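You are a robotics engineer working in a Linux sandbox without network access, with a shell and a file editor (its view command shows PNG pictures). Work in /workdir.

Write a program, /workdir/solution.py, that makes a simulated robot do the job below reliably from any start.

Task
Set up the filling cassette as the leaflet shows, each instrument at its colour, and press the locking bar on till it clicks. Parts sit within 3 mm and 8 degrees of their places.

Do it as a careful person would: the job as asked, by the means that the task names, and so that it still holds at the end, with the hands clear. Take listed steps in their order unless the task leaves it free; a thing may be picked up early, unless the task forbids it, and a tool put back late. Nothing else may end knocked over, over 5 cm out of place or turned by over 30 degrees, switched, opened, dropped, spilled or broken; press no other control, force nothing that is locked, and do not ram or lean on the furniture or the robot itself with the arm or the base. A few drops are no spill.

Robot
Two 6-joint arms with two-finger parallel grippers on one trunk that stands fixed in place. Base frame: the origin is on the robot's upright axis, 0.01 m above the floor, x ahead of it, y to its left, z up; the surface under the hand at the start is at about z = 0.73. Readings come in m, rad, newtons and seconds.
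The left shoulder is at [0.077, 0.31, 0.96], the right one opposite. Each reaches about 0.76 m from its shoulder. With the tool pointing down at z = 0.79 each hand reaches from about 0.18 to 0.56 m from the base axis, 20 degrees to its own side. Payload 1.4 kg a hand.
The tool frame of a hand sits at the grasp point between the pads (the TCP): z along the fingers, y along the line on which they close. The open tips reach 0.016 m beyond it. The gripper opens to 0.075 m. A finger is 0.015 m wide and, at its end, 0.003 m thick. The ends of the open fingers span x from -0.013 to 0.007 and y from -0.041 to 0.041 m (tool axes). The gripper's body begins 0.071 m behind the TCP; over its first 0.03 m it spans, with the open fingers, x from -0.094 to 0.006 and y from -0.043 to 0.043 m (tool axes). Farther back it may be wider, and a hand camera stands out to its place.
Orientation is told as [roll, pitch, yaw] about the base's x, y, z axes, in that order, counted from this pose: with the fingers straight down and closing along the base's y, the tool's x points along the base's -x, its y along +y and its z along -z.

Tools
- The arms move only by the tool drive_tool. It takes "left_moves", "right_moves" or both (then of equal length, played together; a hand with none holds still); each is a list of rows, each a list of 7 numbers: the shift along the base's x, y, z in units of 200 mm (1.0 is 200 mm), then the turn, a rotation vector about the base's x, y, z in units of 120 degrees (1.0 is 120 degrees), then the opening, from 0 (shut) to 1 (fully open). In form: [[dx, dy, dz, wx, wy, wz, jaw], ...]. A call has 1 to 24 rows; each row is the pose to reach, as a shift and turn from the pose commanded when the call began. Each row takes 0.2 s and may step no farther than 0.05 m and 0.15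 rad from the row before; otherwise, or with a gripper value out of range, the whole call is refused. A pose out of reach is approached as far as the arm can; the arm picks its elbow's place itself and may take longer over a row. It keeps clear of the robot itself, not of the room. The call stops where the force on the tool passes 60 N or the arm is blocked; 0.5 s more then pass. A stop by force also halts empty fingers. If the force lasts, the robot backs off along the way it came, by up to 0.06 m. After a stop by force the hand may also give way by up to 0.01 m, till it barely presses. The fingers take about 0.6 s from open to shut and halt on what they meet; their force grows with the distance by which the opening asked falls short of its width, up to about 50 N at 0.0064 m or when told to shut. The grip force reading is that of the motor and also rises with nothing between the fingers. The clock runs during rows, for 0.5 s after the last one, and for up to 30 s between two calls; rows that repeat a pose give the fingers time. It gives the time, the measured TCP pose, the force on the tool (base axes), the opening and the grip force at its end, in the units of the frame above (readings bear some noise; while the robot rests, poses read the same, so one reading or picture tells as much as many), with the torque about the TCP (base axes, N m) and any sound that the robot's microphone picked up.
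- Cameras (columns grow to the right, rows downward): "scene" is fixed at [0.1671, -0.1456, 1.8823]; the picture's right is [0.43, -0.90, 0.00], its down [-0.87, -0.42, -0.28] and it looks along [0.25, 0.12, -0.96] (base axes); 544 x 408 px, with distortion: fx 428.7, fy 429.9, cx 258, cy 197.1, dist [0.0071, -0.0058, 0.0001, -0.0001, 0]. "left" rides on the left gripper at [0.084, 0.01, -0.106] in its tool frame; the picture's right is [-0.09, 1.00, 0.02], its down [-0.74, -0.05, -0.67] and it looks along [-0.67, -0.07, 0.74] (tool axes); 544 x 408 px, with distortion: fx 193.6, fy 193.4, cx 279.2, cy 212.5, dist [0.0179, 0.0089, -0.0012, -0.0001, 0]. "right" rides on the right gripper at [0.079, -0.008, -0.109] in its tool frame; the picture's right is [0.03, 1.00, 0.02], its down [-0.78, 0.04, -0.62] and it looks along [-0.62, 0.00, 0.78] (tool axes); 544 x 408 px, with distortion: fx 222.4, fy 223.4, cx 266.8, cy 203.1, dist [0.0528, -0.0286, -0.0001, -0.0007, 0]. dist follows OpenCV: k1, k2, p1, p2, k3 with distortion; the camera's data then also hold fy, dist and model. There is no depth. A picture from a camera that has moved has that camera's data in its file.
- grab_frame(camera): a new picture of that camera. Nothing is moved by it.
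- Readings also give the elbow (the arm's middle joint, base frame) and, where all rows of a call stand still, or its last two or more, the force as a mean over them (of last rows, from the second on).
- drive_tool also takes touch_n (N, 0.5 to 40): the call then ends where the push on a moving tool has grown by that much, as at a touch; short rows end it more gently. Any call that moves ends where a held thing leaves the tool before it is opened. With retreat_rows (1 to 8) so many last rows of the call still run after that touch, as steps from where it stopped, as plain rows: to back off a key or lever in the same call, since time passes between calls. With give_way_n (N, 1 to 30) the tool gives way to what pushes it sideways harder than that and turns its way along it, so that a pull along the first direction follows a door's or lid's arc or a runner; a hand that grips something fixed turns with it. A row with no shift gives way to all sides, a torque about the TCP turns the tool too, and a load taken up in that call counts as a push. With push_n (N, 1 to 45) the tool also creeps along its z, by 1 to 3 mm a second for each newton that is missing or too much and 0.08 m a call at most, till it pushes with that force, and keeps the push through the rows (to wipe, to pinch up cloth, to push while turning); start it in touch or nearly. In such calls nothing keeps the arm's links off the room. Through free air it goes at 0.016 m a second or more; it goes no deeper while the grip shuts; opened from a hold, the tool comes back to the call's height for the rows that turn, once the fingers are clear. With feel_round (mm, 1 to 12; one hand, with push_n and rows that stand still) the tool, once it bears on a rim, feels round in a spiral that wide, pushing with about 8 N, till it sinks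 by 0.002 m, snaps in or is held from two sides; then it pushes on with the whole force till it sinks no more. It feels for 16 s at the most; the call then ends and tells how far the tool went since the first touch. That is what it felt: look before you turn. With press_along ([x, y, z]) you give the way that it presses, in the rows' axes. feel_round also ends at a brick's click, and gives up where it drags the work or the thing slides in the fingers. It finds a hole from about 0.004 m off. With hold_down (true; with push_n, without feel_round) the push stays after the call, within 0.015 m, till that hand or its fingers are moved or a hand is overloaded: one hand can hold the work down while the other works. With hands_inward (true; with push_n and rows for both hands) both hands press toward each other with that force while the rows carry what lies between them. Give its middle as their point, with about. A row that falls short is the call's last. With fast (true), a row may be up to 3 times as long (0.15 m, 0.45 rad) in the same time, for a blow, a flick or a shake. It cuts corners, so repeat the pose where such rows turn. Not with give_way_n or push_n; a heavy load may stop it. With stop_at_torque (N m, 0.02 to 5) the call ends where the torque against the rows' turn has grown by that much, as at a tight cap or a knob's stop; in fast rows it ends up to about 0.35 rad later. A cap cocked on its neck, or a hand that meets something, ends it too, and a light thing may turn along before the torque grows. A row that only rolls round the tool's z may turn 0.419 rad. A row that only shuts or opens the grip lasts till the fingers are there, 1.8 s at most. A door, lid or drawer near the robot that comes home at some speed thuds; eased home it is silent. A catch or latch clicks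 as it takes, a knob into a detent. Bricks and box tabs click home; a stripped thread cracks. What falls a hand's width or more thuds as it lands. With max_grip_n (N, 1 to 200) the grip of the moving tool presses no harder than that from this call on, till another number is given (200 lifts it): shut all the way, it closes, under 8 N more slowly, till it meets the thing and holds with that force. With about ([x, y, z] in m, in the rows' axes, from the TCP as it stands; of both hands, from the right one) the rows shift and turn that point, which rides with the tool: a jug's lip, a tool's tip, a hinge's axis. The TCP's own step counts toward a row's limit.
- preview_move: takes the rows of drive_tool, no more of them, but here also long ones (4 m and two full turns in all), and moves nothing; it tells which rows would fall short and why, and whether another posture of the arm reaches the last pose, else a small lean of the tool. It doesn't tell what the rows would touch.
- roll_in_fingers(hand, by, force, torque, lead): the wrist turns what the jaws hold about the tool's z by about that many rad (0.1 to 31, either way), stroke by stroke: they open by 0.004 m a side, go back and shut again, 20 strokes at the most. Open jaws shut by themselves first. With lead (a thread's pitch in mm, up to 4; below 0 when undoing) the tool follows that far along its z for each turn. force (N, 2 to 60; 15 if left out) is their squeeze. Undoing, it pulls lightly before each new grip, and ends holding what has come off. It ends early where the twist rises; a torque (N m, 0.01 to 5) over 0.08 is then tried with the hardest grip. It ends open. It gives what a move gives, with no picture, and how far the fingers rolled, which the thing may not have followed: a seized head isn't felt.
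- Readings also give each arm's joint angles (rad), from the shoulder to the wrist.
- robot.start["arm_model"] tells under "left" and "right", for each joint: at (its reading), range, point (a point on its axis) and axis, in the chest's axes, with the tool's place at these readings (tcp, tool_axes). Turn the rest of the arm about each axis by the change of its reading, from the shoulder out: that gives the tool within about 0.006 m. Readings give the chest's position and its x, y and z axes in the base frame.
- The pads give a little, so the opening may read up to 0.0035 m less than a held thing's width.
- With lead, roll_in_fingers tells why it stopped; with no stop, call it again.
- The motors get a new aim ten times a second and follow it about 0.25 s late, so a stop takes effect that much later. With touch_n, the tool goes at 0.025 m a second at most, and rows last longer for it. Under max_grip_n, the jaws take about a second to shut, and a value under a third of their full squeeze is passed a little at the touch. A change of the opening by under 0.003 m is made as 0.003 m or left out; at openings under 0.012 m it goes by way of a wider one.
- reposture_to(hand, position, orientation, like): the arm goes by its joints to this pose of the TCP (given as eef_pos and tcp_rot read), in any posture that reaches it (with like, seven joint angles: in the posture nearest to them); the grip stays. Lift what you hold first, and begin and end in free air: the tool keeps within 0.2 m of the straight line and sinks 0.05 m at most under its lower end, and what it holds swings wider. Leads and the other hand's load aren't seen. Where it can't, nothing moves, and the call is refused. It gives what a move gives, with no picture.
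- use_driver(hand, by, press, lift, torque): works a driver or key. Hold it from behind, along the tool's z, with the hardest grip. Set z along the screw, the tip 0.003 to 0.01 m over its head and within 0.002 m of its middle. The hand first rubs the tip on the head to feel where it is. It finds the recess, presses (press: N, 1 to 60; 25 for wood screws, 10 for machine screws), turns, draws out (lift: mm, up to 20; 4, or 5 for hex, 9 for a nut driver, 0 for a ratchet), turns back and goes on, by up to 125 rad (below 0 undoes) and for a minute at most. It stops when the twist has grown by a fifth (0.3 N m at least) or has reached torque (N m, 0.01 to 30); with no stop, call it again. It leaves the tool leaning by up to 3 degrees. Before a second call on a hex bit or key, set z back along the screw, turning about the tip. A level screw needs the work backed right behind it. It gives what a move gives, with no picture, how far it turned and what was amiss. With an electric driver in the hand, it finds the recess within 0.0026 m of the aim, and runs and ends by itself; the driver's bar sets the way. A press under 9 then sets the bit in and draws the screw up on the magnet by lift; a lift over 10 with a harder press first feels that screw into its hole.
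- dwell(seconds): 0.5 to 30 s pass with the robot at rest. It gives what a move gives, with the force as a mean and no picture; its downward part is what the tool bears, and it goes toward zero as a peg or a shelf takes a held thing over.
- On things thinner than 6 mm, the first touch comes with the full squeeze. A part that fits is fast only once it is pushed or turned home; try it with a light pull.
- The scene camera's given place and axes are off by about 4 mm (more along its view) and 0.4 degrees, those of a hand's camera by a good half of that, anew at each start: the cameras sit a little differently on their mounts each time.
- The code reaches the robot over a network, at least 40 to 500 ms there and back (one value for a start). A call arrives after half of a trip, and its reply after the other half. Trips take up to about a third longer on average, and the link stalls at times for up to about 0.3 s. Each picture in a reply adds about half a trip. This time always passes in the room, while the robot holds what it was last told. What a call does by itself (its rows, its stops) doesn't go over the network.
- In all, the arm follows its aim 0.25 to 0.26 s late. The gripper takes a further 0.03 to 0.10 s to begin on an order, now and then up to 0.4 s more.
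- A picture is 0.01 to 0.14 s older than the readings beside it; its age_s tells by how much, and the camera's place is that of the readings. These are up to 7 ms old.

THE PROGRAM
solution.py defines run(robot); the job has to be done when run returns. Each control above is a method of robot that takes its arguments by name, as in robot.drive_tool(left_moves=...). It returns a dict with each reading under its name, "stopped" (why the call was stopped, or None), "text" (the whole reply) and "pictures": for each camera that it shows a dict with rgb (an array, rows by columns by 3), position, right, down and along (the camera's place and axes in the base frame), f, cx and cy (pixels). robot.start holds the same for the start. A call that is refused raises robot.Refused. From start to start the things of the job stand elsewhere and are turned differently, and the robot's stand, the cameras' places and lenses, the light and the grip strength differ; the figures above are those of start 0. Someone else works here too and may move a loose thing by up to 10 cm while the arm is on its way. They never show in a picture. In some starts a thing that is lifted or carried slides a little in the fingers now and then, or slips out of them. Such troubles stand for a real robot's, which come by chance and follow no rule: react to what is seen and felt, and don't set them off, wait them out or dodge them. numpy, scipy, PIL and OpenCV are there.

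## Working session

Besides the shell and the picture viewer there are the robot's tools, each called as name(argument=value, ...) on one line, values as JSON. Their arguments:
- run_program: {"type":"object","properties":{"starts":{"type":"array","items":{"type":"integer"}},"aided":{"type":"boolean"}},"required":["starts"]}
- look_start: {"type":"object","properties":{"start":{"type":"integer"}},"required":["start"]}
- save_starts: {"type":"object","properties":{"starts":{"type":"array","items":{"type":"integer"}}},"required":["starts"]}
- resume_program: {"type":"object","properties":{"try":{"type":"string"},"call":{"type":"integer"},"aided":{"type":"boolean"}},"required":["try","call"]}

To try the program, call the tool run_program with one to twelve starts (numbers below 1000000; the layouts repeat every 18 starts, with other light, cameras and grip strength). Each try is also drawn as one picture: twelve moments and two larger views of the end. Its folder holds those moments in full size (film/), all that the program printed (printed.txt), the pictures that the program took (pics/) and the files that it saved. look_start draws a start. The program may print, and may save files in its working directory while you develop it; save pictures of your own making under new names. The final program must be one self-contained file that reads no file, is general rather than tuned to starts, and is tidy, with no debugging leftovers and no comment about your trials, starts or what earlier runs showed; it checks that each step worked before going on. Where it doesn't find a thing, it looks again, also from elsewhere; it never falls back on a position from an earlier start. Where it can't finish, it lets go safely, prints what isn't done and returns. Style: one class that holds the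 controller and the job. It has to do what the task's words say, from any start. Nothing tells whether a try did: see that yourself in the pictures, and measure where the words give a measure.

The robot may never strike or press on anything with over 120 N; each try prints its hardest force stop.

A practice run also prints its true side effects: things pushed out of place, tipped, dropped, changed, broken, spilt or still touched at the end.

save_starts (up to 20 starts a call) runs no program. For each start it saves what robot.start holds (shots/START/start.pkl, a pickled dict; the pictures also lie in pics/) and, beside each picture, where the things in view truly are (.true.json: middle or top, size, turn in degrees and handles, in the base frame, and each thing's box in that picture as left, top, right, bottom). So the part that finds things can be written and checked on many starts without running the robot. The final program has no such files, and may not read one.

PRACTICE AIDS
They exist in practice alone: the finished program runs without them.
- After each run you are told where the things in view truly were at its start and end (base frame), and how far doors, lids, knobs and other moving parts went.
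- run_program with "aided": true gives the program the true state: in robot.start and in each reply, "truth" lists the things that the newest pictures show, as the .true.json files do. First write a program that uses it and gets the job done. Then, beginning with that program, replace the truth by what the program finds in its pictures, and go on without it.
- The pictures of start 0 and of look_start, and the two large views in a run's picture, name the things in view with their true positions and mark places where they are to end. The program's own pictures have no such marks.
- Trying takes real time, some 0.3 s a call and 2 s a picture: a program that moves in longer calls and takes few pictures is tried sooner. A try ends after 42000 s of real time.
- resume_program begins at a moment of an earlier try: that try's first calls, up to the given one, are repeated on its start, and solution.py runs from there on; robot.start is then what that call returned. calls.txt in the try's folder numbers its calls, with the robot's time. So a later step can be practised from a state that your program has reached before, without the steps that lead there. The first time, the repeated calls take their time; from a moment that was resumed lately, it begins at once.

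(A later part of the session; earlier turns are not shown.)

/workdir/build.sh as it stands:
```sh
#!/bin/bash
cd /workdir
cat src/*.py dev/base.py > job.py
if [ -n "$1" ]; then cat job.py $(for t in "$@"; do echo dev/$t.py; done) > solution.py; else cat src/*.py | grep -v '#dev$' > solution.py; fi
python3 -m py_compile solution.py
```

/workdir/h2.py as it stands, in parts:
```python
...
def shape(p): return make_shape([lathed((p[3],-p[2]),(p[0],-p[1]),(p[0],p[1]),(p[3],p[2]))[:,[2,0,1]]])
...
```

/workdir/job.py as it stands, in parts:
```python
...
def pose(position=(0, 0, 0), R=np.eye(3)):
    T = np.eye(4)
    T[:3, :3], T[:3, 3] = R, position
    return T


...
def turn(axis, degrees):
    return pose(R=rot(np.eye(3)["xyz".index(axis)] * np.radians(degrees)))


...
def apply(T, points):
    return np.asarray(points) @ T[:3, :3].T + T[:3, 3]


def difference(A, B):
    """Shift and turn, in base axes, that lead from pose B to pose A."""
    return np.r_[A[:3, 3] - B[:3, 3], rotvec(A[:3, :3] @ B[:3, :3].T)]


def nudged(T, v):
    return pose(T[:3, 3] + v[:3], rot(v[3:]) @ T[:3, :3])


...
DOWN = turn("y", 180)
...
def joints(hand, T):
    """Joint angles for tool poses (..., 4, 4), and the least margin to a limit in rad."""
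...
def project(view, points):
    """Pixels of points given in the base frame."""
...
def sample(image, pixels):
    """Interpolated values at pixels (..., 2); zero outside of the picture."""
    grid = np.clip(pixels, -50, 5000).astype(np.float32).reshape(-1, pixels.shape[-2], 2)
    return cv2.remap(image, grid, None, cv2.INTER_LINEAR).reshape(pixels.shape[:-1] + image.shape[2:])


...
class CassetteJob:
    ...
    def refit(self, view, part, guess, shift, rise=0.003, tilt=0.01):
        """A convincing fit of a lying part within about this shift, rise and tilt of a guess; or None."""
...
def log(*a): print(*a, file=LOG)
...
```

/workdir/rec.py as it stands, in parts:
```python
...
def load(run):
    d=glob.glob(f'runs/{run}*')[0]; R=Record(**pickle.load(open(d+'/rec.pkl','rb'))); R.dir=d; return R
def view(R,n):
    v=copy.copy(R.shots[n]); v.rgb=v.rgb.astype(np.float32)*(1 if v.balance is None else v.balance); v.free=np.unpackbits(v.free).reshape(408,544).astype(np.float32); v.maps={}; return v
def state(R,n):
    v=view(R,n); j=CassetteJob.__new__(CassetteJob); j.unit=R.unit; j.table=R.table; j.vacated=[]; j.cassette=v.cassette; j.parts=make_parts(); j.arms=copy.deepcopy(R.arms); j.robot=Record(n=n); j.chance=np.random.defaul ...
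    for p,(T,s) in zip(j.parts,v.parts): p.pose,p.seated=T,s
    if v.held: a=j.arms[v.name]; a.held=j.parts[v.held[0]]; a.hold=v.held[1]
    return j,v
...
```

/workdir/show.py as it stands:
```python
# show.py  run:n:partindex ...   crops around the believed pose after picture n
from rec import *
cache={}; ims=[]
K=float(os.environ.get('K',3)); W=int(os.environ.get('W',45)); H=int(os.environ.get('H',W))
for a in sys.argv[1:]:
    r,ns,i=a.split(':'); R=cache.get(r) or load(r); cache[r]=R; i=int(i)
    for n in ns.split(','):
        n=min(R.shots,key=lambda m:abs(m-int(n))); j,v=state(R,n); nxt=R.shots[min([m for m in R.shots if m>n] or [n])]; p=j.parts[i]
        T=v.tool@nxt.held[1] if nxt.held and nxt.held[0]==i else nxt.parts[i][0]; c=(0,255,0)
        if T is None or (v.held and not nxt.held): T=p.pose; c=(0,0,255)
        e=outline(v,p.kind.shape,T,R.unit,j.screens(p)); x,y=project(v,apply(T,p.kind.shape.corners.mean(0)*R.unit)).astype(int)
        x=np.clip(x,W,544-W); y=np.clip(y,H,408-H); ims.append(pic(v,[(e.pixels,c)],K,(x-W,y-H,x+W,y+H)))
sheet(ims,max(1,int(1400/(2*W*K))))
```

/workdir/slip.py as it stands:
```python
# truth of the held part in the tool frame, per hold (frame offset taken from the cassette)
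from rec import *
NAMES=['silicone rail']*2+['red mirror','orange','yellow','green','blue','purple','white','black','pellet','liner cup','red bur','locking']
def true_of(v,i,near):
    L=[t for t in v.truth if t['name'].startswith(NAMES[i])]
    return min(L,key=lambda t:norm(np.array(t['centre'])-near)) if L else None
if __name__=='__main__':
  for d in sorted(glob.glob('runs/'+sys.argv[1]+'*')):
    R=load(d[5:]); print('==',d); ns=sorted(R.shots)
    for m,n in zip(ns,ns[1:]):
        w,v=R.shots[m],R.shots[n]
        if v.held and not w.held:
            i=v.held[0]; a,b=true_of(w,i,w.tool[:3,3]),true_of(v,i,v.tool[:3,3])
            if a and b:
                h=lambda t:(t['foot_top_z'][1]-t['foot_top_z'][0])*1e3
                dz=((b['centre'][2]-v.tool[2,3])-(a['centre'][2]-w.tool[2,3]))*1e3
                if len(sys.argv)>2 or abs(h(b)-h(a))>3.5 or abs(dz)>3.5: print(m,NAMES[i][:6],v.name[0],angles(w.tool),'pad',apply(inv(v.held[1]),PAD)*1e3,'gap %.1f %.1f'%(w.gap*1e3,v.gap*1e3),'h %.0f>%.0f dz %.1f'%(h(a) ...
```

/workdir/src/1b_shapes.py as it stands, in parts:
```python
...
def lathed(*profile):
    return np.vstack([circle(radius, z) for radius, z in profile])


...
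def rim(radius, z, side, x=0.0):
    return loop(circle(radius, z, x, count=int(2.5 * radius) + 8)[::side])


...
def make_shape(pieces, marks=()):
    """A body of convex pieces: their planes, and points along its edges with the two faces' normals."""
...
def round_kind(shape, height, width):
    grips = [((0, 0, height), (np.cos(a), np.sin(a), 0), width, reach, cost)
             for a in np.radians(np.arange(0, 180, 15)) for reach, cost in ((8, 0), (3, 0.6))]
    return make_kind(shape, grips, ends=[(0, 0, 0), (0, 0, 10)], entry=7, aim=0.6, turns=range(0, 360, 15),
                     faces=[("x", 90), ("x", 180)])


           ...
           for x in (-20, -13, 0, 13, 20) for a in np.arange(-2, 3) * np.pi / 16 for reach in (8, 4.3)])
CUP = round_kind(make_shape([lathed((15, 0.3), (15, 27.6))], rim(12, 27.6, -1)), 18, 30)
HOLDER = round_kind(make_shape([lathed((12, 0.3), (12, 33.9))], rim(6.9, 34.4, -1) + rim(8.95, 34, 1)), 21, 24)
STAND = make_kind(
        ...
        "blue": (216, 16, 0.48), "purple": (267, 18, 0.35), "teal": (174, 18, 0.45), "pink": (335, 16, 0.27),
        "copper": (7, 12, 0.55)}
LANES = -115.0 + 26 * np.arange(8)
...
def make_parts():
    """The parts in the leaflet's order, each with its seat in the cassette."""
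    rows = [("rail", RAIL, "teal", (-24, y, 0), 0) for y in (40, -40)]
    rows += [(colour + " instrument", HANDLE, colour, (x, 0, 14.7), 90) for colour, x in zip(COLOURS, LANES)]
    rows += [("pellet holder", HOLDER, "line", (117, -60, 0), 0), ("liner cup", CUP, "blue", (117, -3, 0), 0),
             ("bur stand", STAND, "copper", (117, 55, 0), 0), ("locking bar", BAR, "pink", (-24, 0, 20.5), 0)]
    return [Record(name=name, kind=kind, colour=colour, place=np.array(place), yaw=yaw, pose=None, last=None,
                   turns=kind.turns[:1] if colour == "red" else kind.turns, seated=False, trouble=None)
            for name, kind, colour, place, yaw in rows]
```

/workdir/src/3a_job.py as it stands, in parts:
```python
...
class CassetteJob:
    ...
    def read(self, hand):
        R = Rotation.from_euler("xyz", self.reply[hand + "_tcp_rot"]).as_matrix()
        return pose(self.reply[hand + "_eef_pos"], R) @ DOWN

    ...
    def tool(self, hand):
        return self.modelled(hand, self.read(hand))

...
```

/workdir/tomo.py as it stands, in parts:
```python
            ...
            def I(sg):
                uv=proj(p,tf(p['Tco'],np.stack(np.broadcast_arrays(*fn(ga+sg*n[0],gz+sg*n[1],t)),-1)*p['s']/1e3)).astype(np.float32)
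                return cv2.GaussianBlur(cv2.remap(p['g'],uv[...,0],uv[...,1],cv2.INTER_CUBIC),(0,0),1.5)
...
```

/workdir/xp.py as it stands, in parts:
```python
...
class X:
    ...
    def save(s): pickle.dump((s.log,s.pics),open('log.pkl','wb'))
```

View /workdir/v/a.png

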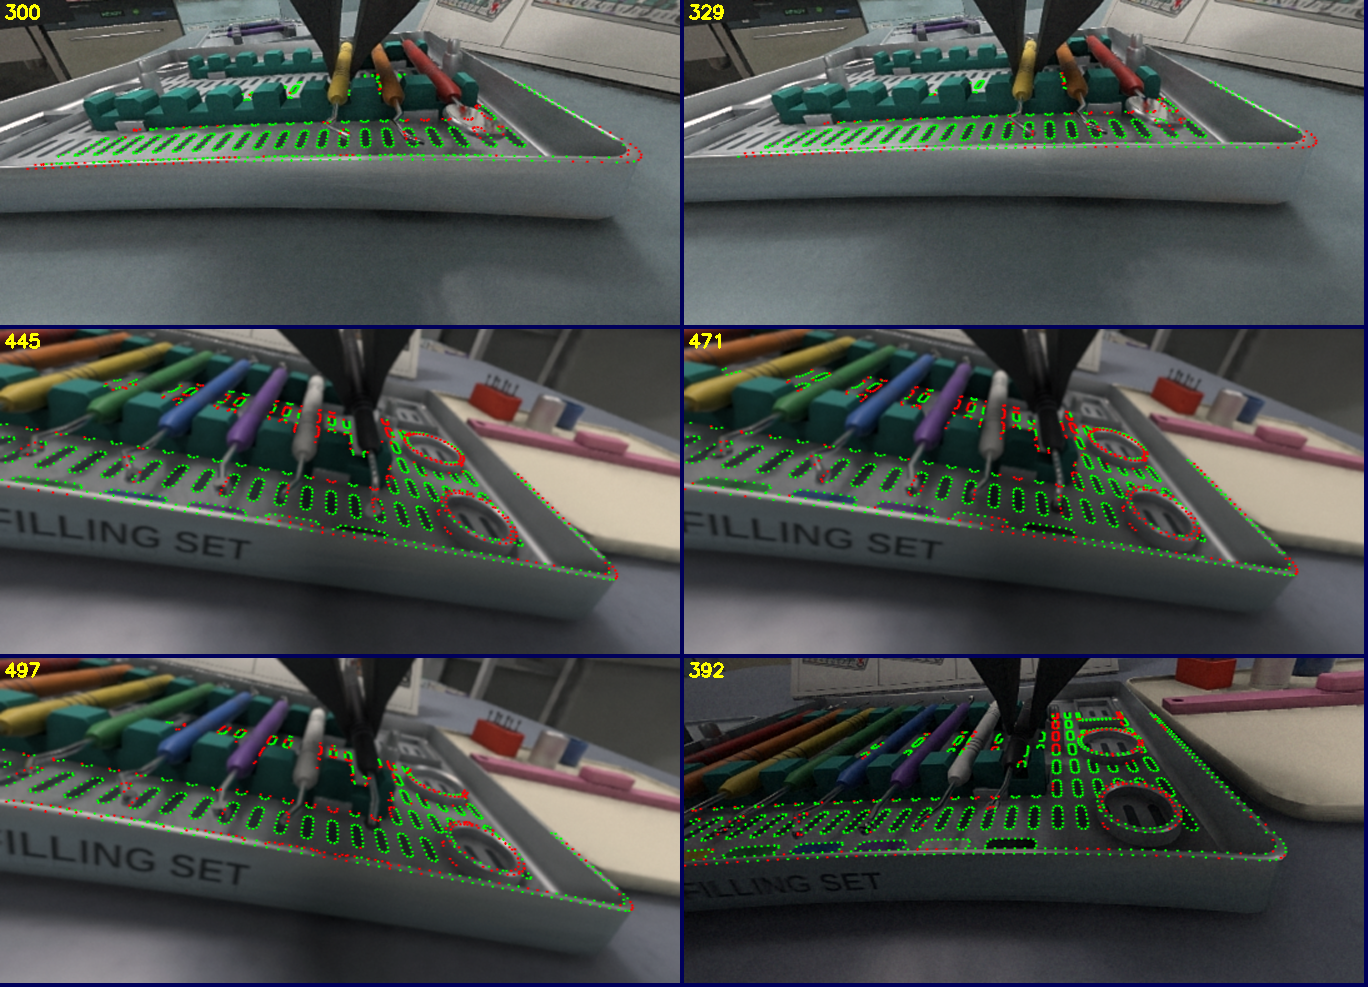

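```bash
cd /workdir && cat h2.py | head -40; python3 -c "
from rec import *
for r,a,b in (('011_start10',990,1025),('011_start9',838,882),('011_start5',388,402)):
    R=load(r); print(r,[n for n in sorted(R.shots) if a<=n<=b])
"; K=3.4 W=51 H=48 python3 show.py 011_start10:992,994,1001,1004,1018,1024:12 011_start9:840,842,848,851,880:12 011_start5:393:12
```

```text
from rec import *
np.set_printoptions(precision=2)
R=load('008'); C=pickle.load(open('c2.pkl','rb')); u=R.unit
v=R.shots[687]
for t in v.truth: print(t['name'][:9],t['foot_top_z'],t['size'],end='; ')
print()
done={2:154,3:184,4:214,5:268,6:347,7:398,8:425,9:456}
ns=[n for n in sorted(C) if n>=154][::3]
S={n:state(R,n) for n in ns}
# shape: radius, cone start, end, end radius, z
def shape(p): return make_shape([lathed((p[3],-p[2]),(p[0],-p[1]),(p[0],p[1]),(p[3],p[2]))[:,[2,0,1]]])
def deform(P,p,q):
    x=np.sign(P[:,0])*np.interp(abs(P[:,0]),[0,p[1],p[2]],[0,q[1],q[2]]); k=np.interp(abs(x),[q[1],q[2]],[q[0],q[3]])/np.interp(abs(P[:,0]),[p[1],p[2]],[p[0],p[3]])
    return np.c_[x,P[:,1:]*k[:,None]]
x=np.r_[4.9,49.7,54.5,2.8,15.0,np.array([[a,0,0] for a in (1.5,-.4,0,-2,0,0.5,2,1)]).ravel()]
def T(x,i,n): o=x[5+3*(i-2):][:3]; return C[n]@pose(np.array([LANES[i-2]+o[1],o[0],x[4]])*u)@turn('z',90+o[2])
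for it in range(4):
    sh=shape(x); obs=[]
    for n,(j,v) in S.items():
        for i in done:
            if n>=done[i]:
                Ti=T(x,i,n); e=outline(v,sh,Ti,u,j.others(j.parts[i]))
                if len(e.points)<10: continue
                off,st=match_edges(v,e); P=apply(inv(Ti),e.points)/u
                obs.append((n,i,P,e.pixels+off[:,None]*e.normals,e.normals,np.sqrt(st*e.weights*(norm(e.points-v.camera[:3,3],axis=1)<.2))))
    p=x.copy()
    f=lambda q:np.concatenate([((project(S[n][1],apply(T(q,i,n),deform(P,p,q)*u))-px)*N).sum(1)*w for n,i,P,px,N,w in obs])
    r=least_squares(f,x,loss='cauchy',f_scale=.4,max_nfev=5); x=r.x; print(x[:5],x[5::3],x[6::3],np.median(abs(r.fun)))
pickle.dump(x,open('h2.pkl','wb'))
011_start10 [992, 994, 1001, 1005, 1010, 1013, 1015, 1021, 1023, 1025]
011_start9 [838, 842, 844, 848, 852, 854, 859, 862, 867, 874, 876, 881]
011_start5 [391, 393, 395, 401]
```

View /workdir/v/a.png

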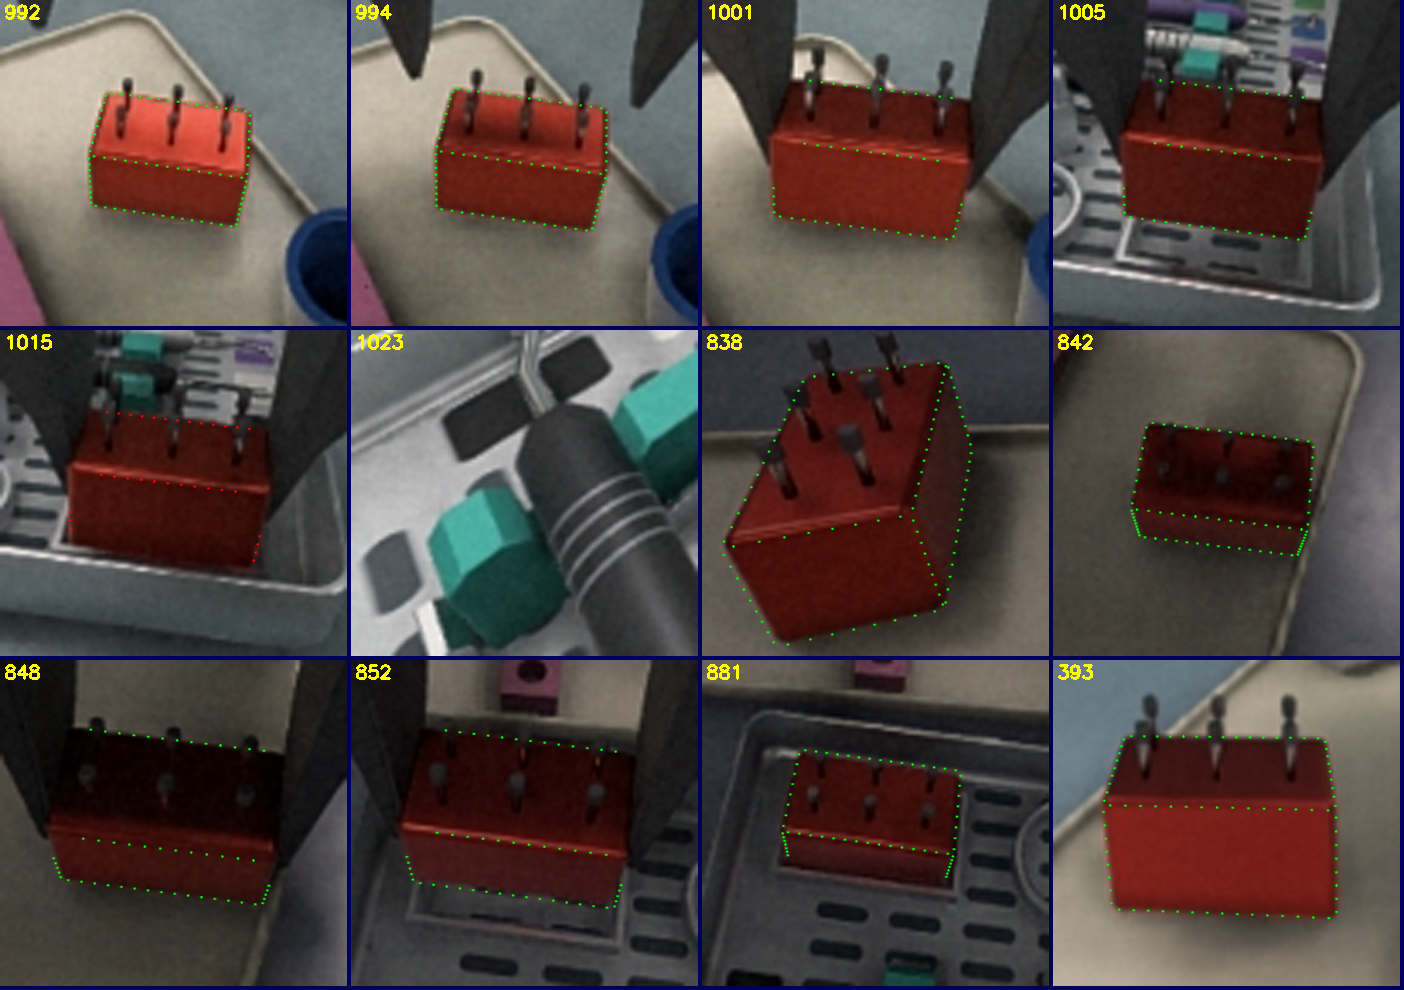

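```bash
cd /workdir && cat > e3.py <<'E'
from rec import *
np.set_printoptions(precision=2)
D=[]
for r,ns in (('011_start10',(992,994,1001,1005)),('011_start9',(842,844,852,881)),('011_start5',(393,395))):
    R=load(r); S=sorted(R.shots)
    for n in ns:
        j,v=state(R,n); nxt=R.shots[S[S.index(n)+1]]; T=v.tool@nxt.held[1] if nxt.held else nxt.parts[12][0]
        c=pose([0,0,12.4*R.unit]); T=max((T@c@turn('y',a)@inv(c) for a in (0,90,180,270)),key=lambda G:G[2,2]); D.append((v,T,R.unit))
    n=[m for m,k in zip(S,S[1:]) if R.shots[k].parts[12][0] is not None][0]; j,v=state(R,n); T=R.shots[S[S.index(n)+1]].parts[12][0]; T=max((T@c@turn('y',a)@inv(c) for a in (0,90,180,270)),key=lambda G:G[2,2]); D.append((v,T,R.unit))
def burs(view,T,unit,x0=5,y0=14,zs=np.arange(25,38,2.)):
    points=apply(T,np.array([(x,y,z) for x in (-x0,x0) for y in (-y0,0,y0) for z in zs])*unit)
    aside=np.cross(T[:3,2],T[:3,3]-view.camera[:3,3]); aside*=2.5*unit/norm(aside)
    a,m,b=np.log(sample(view.rgb[...,0],project(view,points+aside*[[[-1]],[[0]],[[1]]]))+25)
    return np.mean(np.minimum(a,b)-m)
for x0 in (3,4,4.5,5,5.5,6): print(x0,np.array([np.mean([burs(*d,x0,y0) for d in D]) for y0 in (13,13.5,14,14.5,15)]))
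for v,T,u in D:
    c=pose([0,0,12.4*u]); print(v.n,np.array([burs(v,T@c@turn('y',a)@inv(c),u) for a in (0,90,180,270)]))
E
python3 e3.py
```

```text
3 [0.06 0.13 0.15 0.13 0.05]
4 [0.09 0.17 0.2  0.17 0.1 ]
4.5 [0.1  0.18 0.22 0.19 0.12]
5 [0.11 0.19 0.22 0.2  0.13]
5.5 [0.1  0.18 0.22 0.19 0.13]
6 [0.08 0.16 0.2  0.18 0.12]
992 [ 0.59 -0.1  -0.01 -0.01]
994 [ 0.49 -0.14 -0.01 -0.02]
1001 [ 0.28 -0.09 -0.01 -0.01]
1005 [ 0.17 -0.14 -0.05 -0.05]
36 [ 0.26 -0.09 -0.04 -0.04]
842 [ 0.12 -0.01 -0.03 -0.02]
844 [-0.03 -0.03 -0.01 -0.02]
852 [ 0.07 -0.06 -0.03 -0.03]
881 [ 0.27 -0.   -0.02 -0.02]
44 [-0.04 -0.12 -0.07 -0.05]
393 [ 0.28 -0.02 -0.02 -0.1 ]
395 [ 0.32 -0.01 -0.01 -0.06]
36 [ 0.13 -0.07 -0.01 -0.02]
```

```bash
cd /workdir && python3 - <<'E'
import re
p='src/1b_shapes.py'; s=open(p).read()
s=s.replace('''CUP = round_kind(make_shape([lathed((15, 0.3), (15, 27.6))], rim(12, 27.6, -1)), 18, 30)
HOLDER = round_kind(make_shape([lathed((12, 0.3), (12, 33.9))], rim(6.9, 34.4, -1) + rim(8.95, 34, 1)), 21, 24)''','''CUP = round_kind(make_shape([lathed((13.5, 0), (15, 2), (15, 27.6))], rim(12, 27.6, -1)), 18, 30)
HOLDER = round_kind(make_shape([lathed((10.5, 0), (12, 2), (12, 33.9))], rim(6.9, 34.4, -1) + rim(8.95, 34, 1)), 21, 24)''')
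s=s.replace('''"copper": (7, 12, 0.55)}''','''"copper": (7, 12, 0.55), "navy": (218, 18, 0.33)}''').replace('CUP, "blue"','CUP, "navy"')
open(p,'w').write(s)
E
./build.sh full; cat > e4.py <<'E'
# statistics of right and wrong fits
from slip import *
from multiprocessing import Pool
def work(d):
    R=load(d[5:]); rng=np.random.default_rng(1); out=[]; ns=sorted(R.shots); count={}
    for n,m in rng.permutation(list(zip(ns[18:],ns[19:]))):
        j,v=state(R,n); j.cassette=R.shots[m].cassette
        for p,(T,s) in zip(j.parts,R.shots[m].parts): p.pose=T
        for i,p in enumerate(j.parts):
            if p.pose is None or any(w.held and w.held[0]==i for w in (v,R.shots[m])): continue
            X=apply(inv(v.camera),p.pose[:3,3])
            if norm(X)>.22 or abs(X[0])>.3*X[2] or abs(X[1])>.6*X[2] or v.gap<.02 or count.get(i,0)>=14: continue
            t=true_of(v,i,p.pose[:3,3])
            if not t or norm(apply(p.pose,p.kind.shape.corners.mean(0)*R.unit)[:2]-t['centre'][:2])>.012 or (t['tilt']>45)!=(p.pose[2,2]<.7): continue
            count[i]=count.get(i,0)+1
            for pos in (1,0):
                a=rng.uniform(0,7); G=p.pose if pos else pose(rng.uniform(.025,.06)*np.array([np.cos(a),np.sin(a),0]))@p.pose
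                import job; keep=job.convincing; job.convincing=lambda p,f:True; job.log_fit=lambda *a:0
                f=j.refit(v,p,G,.003)
                if f and f.share>.4: out.append((int(d.split('start')[1]),n,i,pos,f.edge,f.tint,f.fill,f.share))
    return out
if __name__=='__main__':
    A=np.array(sum(Pool(2).map(work,sorted(glob.glob('runs/'+sys.argv[1]+'*'))),[])); np.save('e4.npy',A); np.set_printoptions(precision=2)
    for i in range(14):
        P,N=A[(A[:,2]==i)&(A[:,3]==1)],A[(A[:,2]==i)&(A[:,3]==0)]
        if len(P) and len(N): print(NAMES[i][:6],len(P),'right min',P[:,4:7].min(0),'10%',np.percentile(P[:,4:7],10,0),'med',np.median(P[:,4:7],0),'| wrong 85%',np.percentile(N[:,4:7],85,0),'max',N[:,4:7].max(0))
E
time python3 e4.py 011
```

```text
silico 27 right min [ 0.29 -0.    0.  ] 10% [0.57 0.35 0.31] med [0.68 0.48 0.61] | wrong 85% [0.53 0.36 0.61] max [0.62 0.44 0.78]
silico 30 right min [0.49 0.28 0.11] 10% [0.64 0.4  0.5 ] med [0.7  0.52 0.67] | wrong 85% [0.48 0.32 0.56] max [0.6  0.41 0.76]
red mi 32 right min [0.36 0.33 0.83] 10% [0.4  0.38 0.86] med [0.55 0.43 0.88] | wrong 85% [0.41 0.28 0.73] max [0.52 0.32 0.94]
orange 36 right min [0.39 0.31 0.74] 10% [0.44 0.33 0.83] med [0.64 0.41 0.9 ] | wrong 85% [0.45 0.18 0.58] max [0.79 0.33 0.93]
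yellow 39 right min [0.43 0.3  0.67] 10% [0.62 0.33 0.68] med [0.7  0.39 0.88] | wrong 85% [0.41 0.23 0.6 ] max [0.44 0.35 0.89]
green 30 right min [0.29 0.19 0.59] 10% [0.43 0.28 0.61] med [0.49 0.39 0.83] | wrong 85% [0.37 0.19 0.53] max [0.75 0.26 0.61]
blue 38 right min [0.37 0.18 0.51] 10% [0.41 0.24 0.57] med [0.46 0.33 0.74] | wrong 85% [0.41 0.12 0.29] max [0.76 0.21 0.6 ]
purple 39 right min [0.29 0.14 0.5 ] 10% [0.38 0.22 0.58] med [0.43 0.3  0.73] | wrong 85% [0.42 0.13 0.39] max [0.53 0.19 0.56]
white 20 right min [0.42 0.11 0.57] 10% [0.45 0.12 0.64] med [0.72 0.31 0.73] | wrong 85% [0.42 0.16 0.62] max [0.5  0.19 0.67]
black 33 right min [0.41 0.13 0.15] 10% [0.49 0.18 0.19] med [0.65 0.26 0.45] | wrong 85% [0.41 0.12 0.37] max [0.46 0.19 0.58]
pellet 6 right min [0.65 0.35 0.18] 10% [0.66 0.36 0.18] med [0.67 0.41 0.19] | wrong 85% [0.24 0.04 0.13] max [0.29 0.06 0.14]
liner  37 right min [ 0.66 -0.09  0.57] 10% [0.68 0.11 0.61] med [0.74 0.25 0.68] | wrong 85% [0.27 0.02 0.09] max [0.38 0.07 0.53]
red bu 18 right min [0.64 0.55 0.86] 10% [0.71 0.63 0.86] med [0.78 0.76 0.89] | wrong 85% [0.52 0.17 0.35] max [0.57 0.35 0.89]
lockin 22 right min [0.47 0.44 0.76] 10% [0.6  0.46 0.81] med [0.68 0.53 0.84] | wrong 85% [0.38 0.05 0.39] max [0.42 0.33 0.74]
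real	1m11.904s
user	2m19.557s
sys	0m2.903s
```

```bash
cd /workdir && cat > e5.py <<'E'
from rec import *
for r,a,b in (('011_start10',52,102),('011_start10',372,400),('011_start5',237,252),('011_start9',204,230)):
    R=load(r); prev=None
    for n in sorted(R.shots):
        v=R.shots[n]
        if a<=n<=b and v.held:
            q=joints(v.name,v.told)[0]; c=joints(v.name,v.command)[0]
            print(n,'z %.1f'%((v.told[2,3]-R.table)*1e3),'lead',difference(v.command,v.told)[:3]*1e3,'joint lead',((c-q)*1e3).round().astype(int),'moved',None if prev is None else ((q-prev)*1e3).round().astype(int)); prev=q
    print()
E
python3 e5.py
```

```text
53 z 56.9 lead [ 0.7  0.6 -1.3] joint lead [-1  7 -8  2 -6 -7] moved None
59 z 41.3 lead [0.3 0.1 3.4] joint lead [ 0 -7 -1  5  1 -1] moved [ -2  21  23 -44 -10  -9]
61 z 43.4 lead [ 0.1 -0.4  2.9] joint lead [ 0 -8  4  1  3  1] moved [ 0 -2 -4  6  0  0]
63 z 37.0 lead [ 0.7 -0.4 -1.5] joint lead [ 0  6 -4 -1  4  2] moved [  0   3  21 -26   0   0]
65 z 42.9 lead [ 0.4 -0.6  3.5] joint lead [ 0 -6 -2  6  5  1] moved [  0  -3 -18  24   0   0]
67 z 37.4 lead [ 0.4 -1.3 -1. ] joint lead [ -2  -3  10 -10   2   2] moved [  3  12   0 -10   5   0]
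69 z 44.6 lead [ 0.3 -0.9  2.8] joint lead [-2 -8  4  0  2  3] moved [ -1 -10 -10  20   0  -1]
72 z 44.4 lead [ 1.3 -0.7  1.8] joint lead [ -2  -9  10 -10   2   1] moved [-2 -3  7 -2  0  0]
74 z 42.9 lead [ 1.6 -0.1  2.1] joint lead [  0  -8   8 -10   3   1] moved [-1  1  5 -4  0  0]
76 z 36.7 lead [ 0.7 -1.  -1.6] joint lead [ -1  -3  12 -14   4   1] moved [  1  10   6 -23   0   0]
78 z 43.4 lead [ 1.1 -0.5  2.7] joint lead [-1 -8  5 -4  4  1] moved [ -1 -10  -8  20   0   0]
82 z 44.3 lead [ 0.2 -0.7  0.7] joint lead [-1  2 -6  6  3  4] moved [ 3  1 -5  0  0  0]
89 z 45.1 lead [-0.9  0.2 -0.3] joint lead [ 2 -2  6 -3  2  3] moved [  3   8 -18  12   0   0]
95 z 43.1 lead [-0.3 -0.2  0. ] joint lead [-1 -5 10 -6 -3 -4] moved [1 3 3 0 3 7]
97 z 34.6 lead [ 0.3  0.5 -1.9] joint lead [ -1  -4  15 -18  -5  -6] moved [ -3  10  16 -22   1  -1]

373 z 56.0 lead [ 0.5 -2.9 -1.9] joint lead [ -1  28 -52  34  10   3] moved None
378 z 40.5 lead [ 1.8 -2.2  2.3] joint lead [  0  15 -38  23   4  -1] moved [ -3  50 -38  -9  17   0]
380 z 35.1 lead [ 1.1 -2.  -2.2] joint lead [ -1  19 -30  12   3  -2] moved [  1   7   9 -20   0   0]
382 z 42.5 lead [ 0.6 -1.6  2.4] joint lead [ -1   9 -28  20   2  -2] moved [  0  -7 -16  23   1   0]
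384 z 41.5 lead [ 1.7 -1.8  3. ] joint lead [  0  13 -39  26   3  -2] moved [-1 -5 13 -5 -4  0]
386 z 35.6 lead [ 1.2 -1.1 -1.9] joint lead [  0  24 -44  27   1  -2] moved [  0   8  11 -25   0   0]
388 z 42.8 lead [ 1.3 -1.7  2.9] joint lead [ -1  18 -49  37   0  -2] moved [  1 -11  -9  22   0   1]
395 z 41.7 lead [ 1.3 -1.8  1.7] joint lead [  1  17 -42  28   8  -2] moved [  3  10 -18  16   0   7]
397 z 34.3 lead [ 1.7 -2.7 -1.7] joint lead [  0  27 -49  26   4  -4] moved [  1   5  21 -26   2  -1]
399 z 30.6 lead [ 1.7 -2.8 -1. ] joint lead [ -1  23 -43  21   4  -3] moved [ 0  9 -4 -2  0 -1]

238 z 57.6 lead [ 0.1  1.3 -0.3] joint lead [ 2 -2  4  0 -1 -5] moved None
242 z 42.9 lead [0.6 0.8 1.7] joint lead [  1 -10  12  -9  -3   2] moved [  2  20  21 -45  -5  -4]
244 z 35.4 lead [-0.1  1.  -1.3] joint lead [  0  -5  14 -12  -4   3] moved [  0   8  15 -27   0   0]
246 z 32.1 lead [-0.4  1.2 -0.7] joint lead [  0  -8  18 -13  -4   2] moved [-1  5  5 -9  0  0]
248 z 31.8 lead [-1.3  1.3 -0.8] joint lead [ -1  -8  18 -10  -3   1] moved [ 0 -2  6 -6 -1  0]
250 z 31.9 lead [-1.7  2.  -0.8] joint lead [  0 -10  23 -12  -2   0] moved [-2 -1  1 -1  0  0]

205 z 63.5 lead [ 0.5 -0.1  1.5] joint lead [ 0 -5  6 -5 -2 -3] moved None
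208 z 50.4 lead [1.2 0.5 0.5] joint lead [  2  -6  12 -13   1   0] moved [  3  20  10 -14  -1 -21]
211 z 52.0 lead [-0.  -1.2  1.6] joint lead [ 0 -1 -3  1  6  3] moved [ 4 -1 -2 -2  3  5]
215 z 54.3 lead [-0.  -1.3  0.1] joint lead [ 0  0  0 -4  7  1] moved [-3 -1 -6  7  1  9]
218 z 50.9 lead [ 0.4 -2.3  1.9] joint lead [ -1   3 -12   6   5  -4] moved [ -3  -3  20 -18   1  -1]
222 z 52.9 lead [-1.  -0.6  0. ] joint lead [-2 -5 11 -7 -2 -6] moved [ -1  11 -31  26   2   0]
224 z 43.1 lead [-0.5 -0.5 -1.7] joint lead [ -2  -4  17 -18  -3  -4] moved [ -1  14  12 -23   0  -1]
226 z 41.9 lead [-0.5 -0.6 -1.6] joint lead [ -2  -2  12 -13  -2  -3] moved [ 1  3  0 -5  0  0]
228 z 41.6 lead [ 0.6 -0.7 -1.1] joint lead [ -1   1   4 -10  -2  -1] moved [0 1 0 0 0 0]
```

```bash
cd /workdir && cat > e6.py <<'E'
from rec import *
for r,a,b in (('011_start10',53,64),('011_start10',373,381),('011_start5',238,245)):
    R=load(r); v=R.shots[a]; h=v.name; cmd=v.command; z0=R.table
    for n in range(a+1,b):
        name,k,rep=R.calls[n-1]
        if name=='drive_tool':
            rows=k[h+'_moves']; cmd=nudged(cmd,np.array(rows[-1][:6])*([.2]*3+[np.radians(120)]*3)); print(n,len(rows),'t %.2f'%rep['clock'],'cmd',(cmd[:3,3]-v.told[:3,3])*1e3,'read',(rep[h+'_eef_pos']-v.told[:3,3])*1e3)
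        else: print(n,'pic',(R.shots[n].told[:3,3]-v.told[:3,3])*1e3)
    print()
E
python3 e6.py
```

```text
54 4 t 136.20 cmd [  0.8   1.1 -16.1] read [  1.3   0.6 -14.3]
55 1 t 137.30 cmd [  0.3   1.  -16.2] read [  0.7   1.3 -15.4]
56 1 t 138.70 cmd [  0.1   0.6 -15.7] read [ -0.5   0.8 -17.4]
57 1 t 139.70 cmd [  0.6   0.4 -13.8] read [  0.4   0.3 -17. ]
58 1 t 140.90 cmd [  0.6   0.6 -12.2] read [  0.8   0.7 -15.6]
59 pic [  0.3   0.5 -15.6]
60 1 t 142.90 cmd [  0.7   0.1 -10.6] read [  0.9   0.6 -12.7]
61 pic [  0.6   0.5 -13.6]
62 3 t 145.20 cmd [  0.8  -0.2 -21.5] read [  0.5   0.4 -19.6]
63 pic [  0.1   0.2 -20. ]

374 5 t 664.40 cmd [  1.4  -9.2 -17.4] read [  1.4  -6.9 -15.9]
375 1 t 665.80 cmd [  0.9  -8.3 -17.3] read [ -0.6  -4.8 -19.9]
376 2 t 667.10 cmd [  2.1  -9.  -13.3] read [  0.4  -6.9 -15.9]
377 1 t 668.20 cmd [  2.2  -8.2 -13.2] read [  0.4  -5.7 -15.6]
378 pic [  0.4  -6.  -15.5]
379 3 t 670.70 cmd [  2.3  -7.9 -23.1] read [  1.   -5.2 -21.3]
380 pic [  1.2  -5.9 -20.9]

239 4 t 397.10 cmd [  1.6   2.3 -14.5] read [  2.    0.7 -13. ]
240 1 t 398.30 cmd [  1.1   2.5 -15.5] read [ -0.2   2.3 -17. ]
241 1 t 399.30 cmd [  2.7   1.1 -13.1] read [  2.    0.6 -15. ]
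242 pic [  2.    0.3 -14.7]
243 3 t 401.50 cmd [  2.1   1.1 -23.6] read [  2.3   0.2 -22.2]
244 pic [  2.2   0.1 -22.3]
```

```bash
cd /workdir && cat > e6.py <<'E'
from rec import *
for r,a,b in (('011_start10',53,64),('011_start5',238,245),('011_start5',151,158),('011_start5',195,200)):
    R=load(r); v=R.shots[a]; h=v.name; cmd=v.command; q0=joints(h,v.told)[0]; I=lambda x:(x*1e3).round().astype(int); j0=np.array(R.calls[a-2][2][h+'_joint angles'])
    print('start lead',I(joints(h,cmd)[0]-q0))
    for n in range(a+1,b):
        name,k,rep=R.calls[n-1]
        if name=='drive_tool':
            rows=k[h+'_moves']; cmd=nudged(cmd,np.array(rows[-1][:6])*([.2]*3+[np.radians(120)]*3)); T=pose(rep[h+'_eef_pos'],Rotation.from_euler('xyz',rep[h+'_tcp_rot']).as_matrix())@DOWN
            print(n,len(rows),'cmd',I(joints(h,cmd)[0]-q0),'read',I(joints(h,T)[0]-q0),'xyz',difference(cmd,v.told)*1e3,difference(T,v.told)*1e3,rep[h+'_contact_force'])
    print()
print(R.calls[196][2]['text'])
E
python3 e6.py
```

```text
start lead [-1  7 -8  2 -6 -7]
54 4 cmd [ -3  27  14 -39 -14 -13] read [ -1  22  15 -40  -4  -5] xyz [  0.8   1.1 -16.1  11.6   5.   11.7] [  1.3   0.6 -14.3   4.1  -1.    3.9] [0.1, 0.0, 1.9]
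55 1 cmd [ -3  24  18 -41 -16 -14] read [ -1  31   3 -29 -11  -9] xyz [  0.3   1.  -16.2  12.8   6.1  13.2] [  0.7   1.3 -15.4   7.1   7.4   9.2] [1.2, 1.9, 0.8]
56 1 cmd [ -3  17  31 -50 -13 -13] read [  0  21  30 -50  -9  -8] xyz [  0.1   0.6 -15.7  11.9   1.6  11.4] [ -0.5   0.8 -17.4   7.2   3.    8.6] [8.6, 3.9, -1.7]
57 1 cmd [ -3  15  26 -45 -11 -12] read [ -2  21  28 -51  -9 -10] xyz [  0.6   0.4 -13.8  11.1  -0.   10. ] [  0.4   0.3 -17.    8.5   1.2   8.5] [-0.1, 0.6, -3.1]
58 1 cmd [ -2  14  22 -40  -9 -10] read [ -2  22  21 -44  -9 -10] xyz [  0.6   0.6 -12.2   9.4  -0.6   8.6] [  0.8   0.7 -15.6   8.5   1.2   8.5] [-0.6, 0.4, -2.6]
60 1 cmd [ -2  10  23 -37  -7  -8] read [ -2  15  23 -42  -9  -9] xyz [  0.7   0.1 -10.6   7.9  -2.    6.4] [  0.9   0.6 -12.7   9.5  -1.4   8.2] [9.0, 3.5, -2.2]
62 3 cmd [ -3  27  35 -65  -6  -7] read [ -2  21  39 -65 -10 -10] xyz [  0.8  -0.2 -21.5   6.3  -1.4   5.3] [  0.5   0.4 -19.6  10.4  -1.9   8.2] [0.2, 0.9, 1.8]

start lead [ 2 -2  4  0 -1 -5]
239 4 cmd [  4  18  23 -40  -6  -8] read [  4  29  -2 -22   0  -3] xyz [  1.6   2.3 -14.5   5.1  -2.2  12.6] [  2.    0.7 -13.    3.2   3.8   7.1] [-6.7, 5.2, 1.3]
240 1 cmd [  3  13  38 -53  -8  -8] read [  3  22  27 -42  -4  -9] xyz [  1.1   2.5 -15.5   4.6  -7.   11.1] [ -0.2   2.3 -17.    7.2   3.1  11.4] [6.7, -7.1, -2.1]
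241 1 cmd [  2  10  33 -53  -9  -2] read [  2  21  21 -45  -4  -3] xyz [  2.7   1.1 -13.1  -0.1 -13.6   4.5] [  2.    0.6 -15.    0.7  -5.3   5.9] [-2.0, 1.2, -0.3]
243 3 cmd [  2  24  50 -83  -9  -1] read [  2  28  36 -72  -4  -4] xyz [  2.1   1.1 -23.6   0.2 -13.4   3.1] [  2.3   0.2 -22.2  -2.1  -8.5   6.7] [-0.2, -0.1, 0.9]

start lead [ 2 -2  9 -4 -6 -6]
152 4 cmd [  6  20  37 -57 -14 -13] read [  4  20  37 -57 -12  -8] xyz [ -0.4   4.9 -16.8  11.6  -6.   19.2] [ -0.7   4.  -16.5   9.3  -5.9  12.4] [2.1, -1.9, -1.4]
153 1 cmd [  6  23  31 -54 -12 -11] read [  3  21  33 -57 -10  -9] xyz [  0.4   4.1 -16.3   9.4  -5.6  17.6] [ -0.1   3.  -16.2   7.4  -7.   12.2] [-4.0, 2.3, -0.2]
155 3 cmd [  5  45  38 -83 -11 -10] read [  2  43  38 -83 -11 -11] xyz [  0.7   3.7 -26.9   8.8  -5.6  16. ] [  0.4   2.3 -26.1   7.4  -7.   14.2] [2.1, -1.4, 2.8]
157 2 cmd [  5  45  38 -83 -11 -10] read [  3  44  38 -84 -11 -10] xyz [  0.7   3.7 -26.9   8.8  -5.6  16. ] [  0.7   2.8 -26.4   7.4  -7.   14.2] [-3.2, 2.7, 1.3]

start lead [-2  2  1 -5 -8 -8]
196 5 cmd [  1  47  -9 -28  -9 -16] read [  2  42  -5 -29  -7  -8] xyz [  2.8  -0.3 -18.3  11.9   2.7  17.6] [  2.7   0.1 -16.9   9.3   2.1   9.9] [-0.6, 1.8, 0.8]
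198 3 cmd [  3  66   3 -58  -5 -16] read [  3  57   8 -58  -6 -10] xyz [  2.5   0.1 -29.6   9.3   6.8  18.9] [  2.5   0.4 -26.8   8.2   3.1  12.8] [-0.2, 0.3, 3.4]

taken
```

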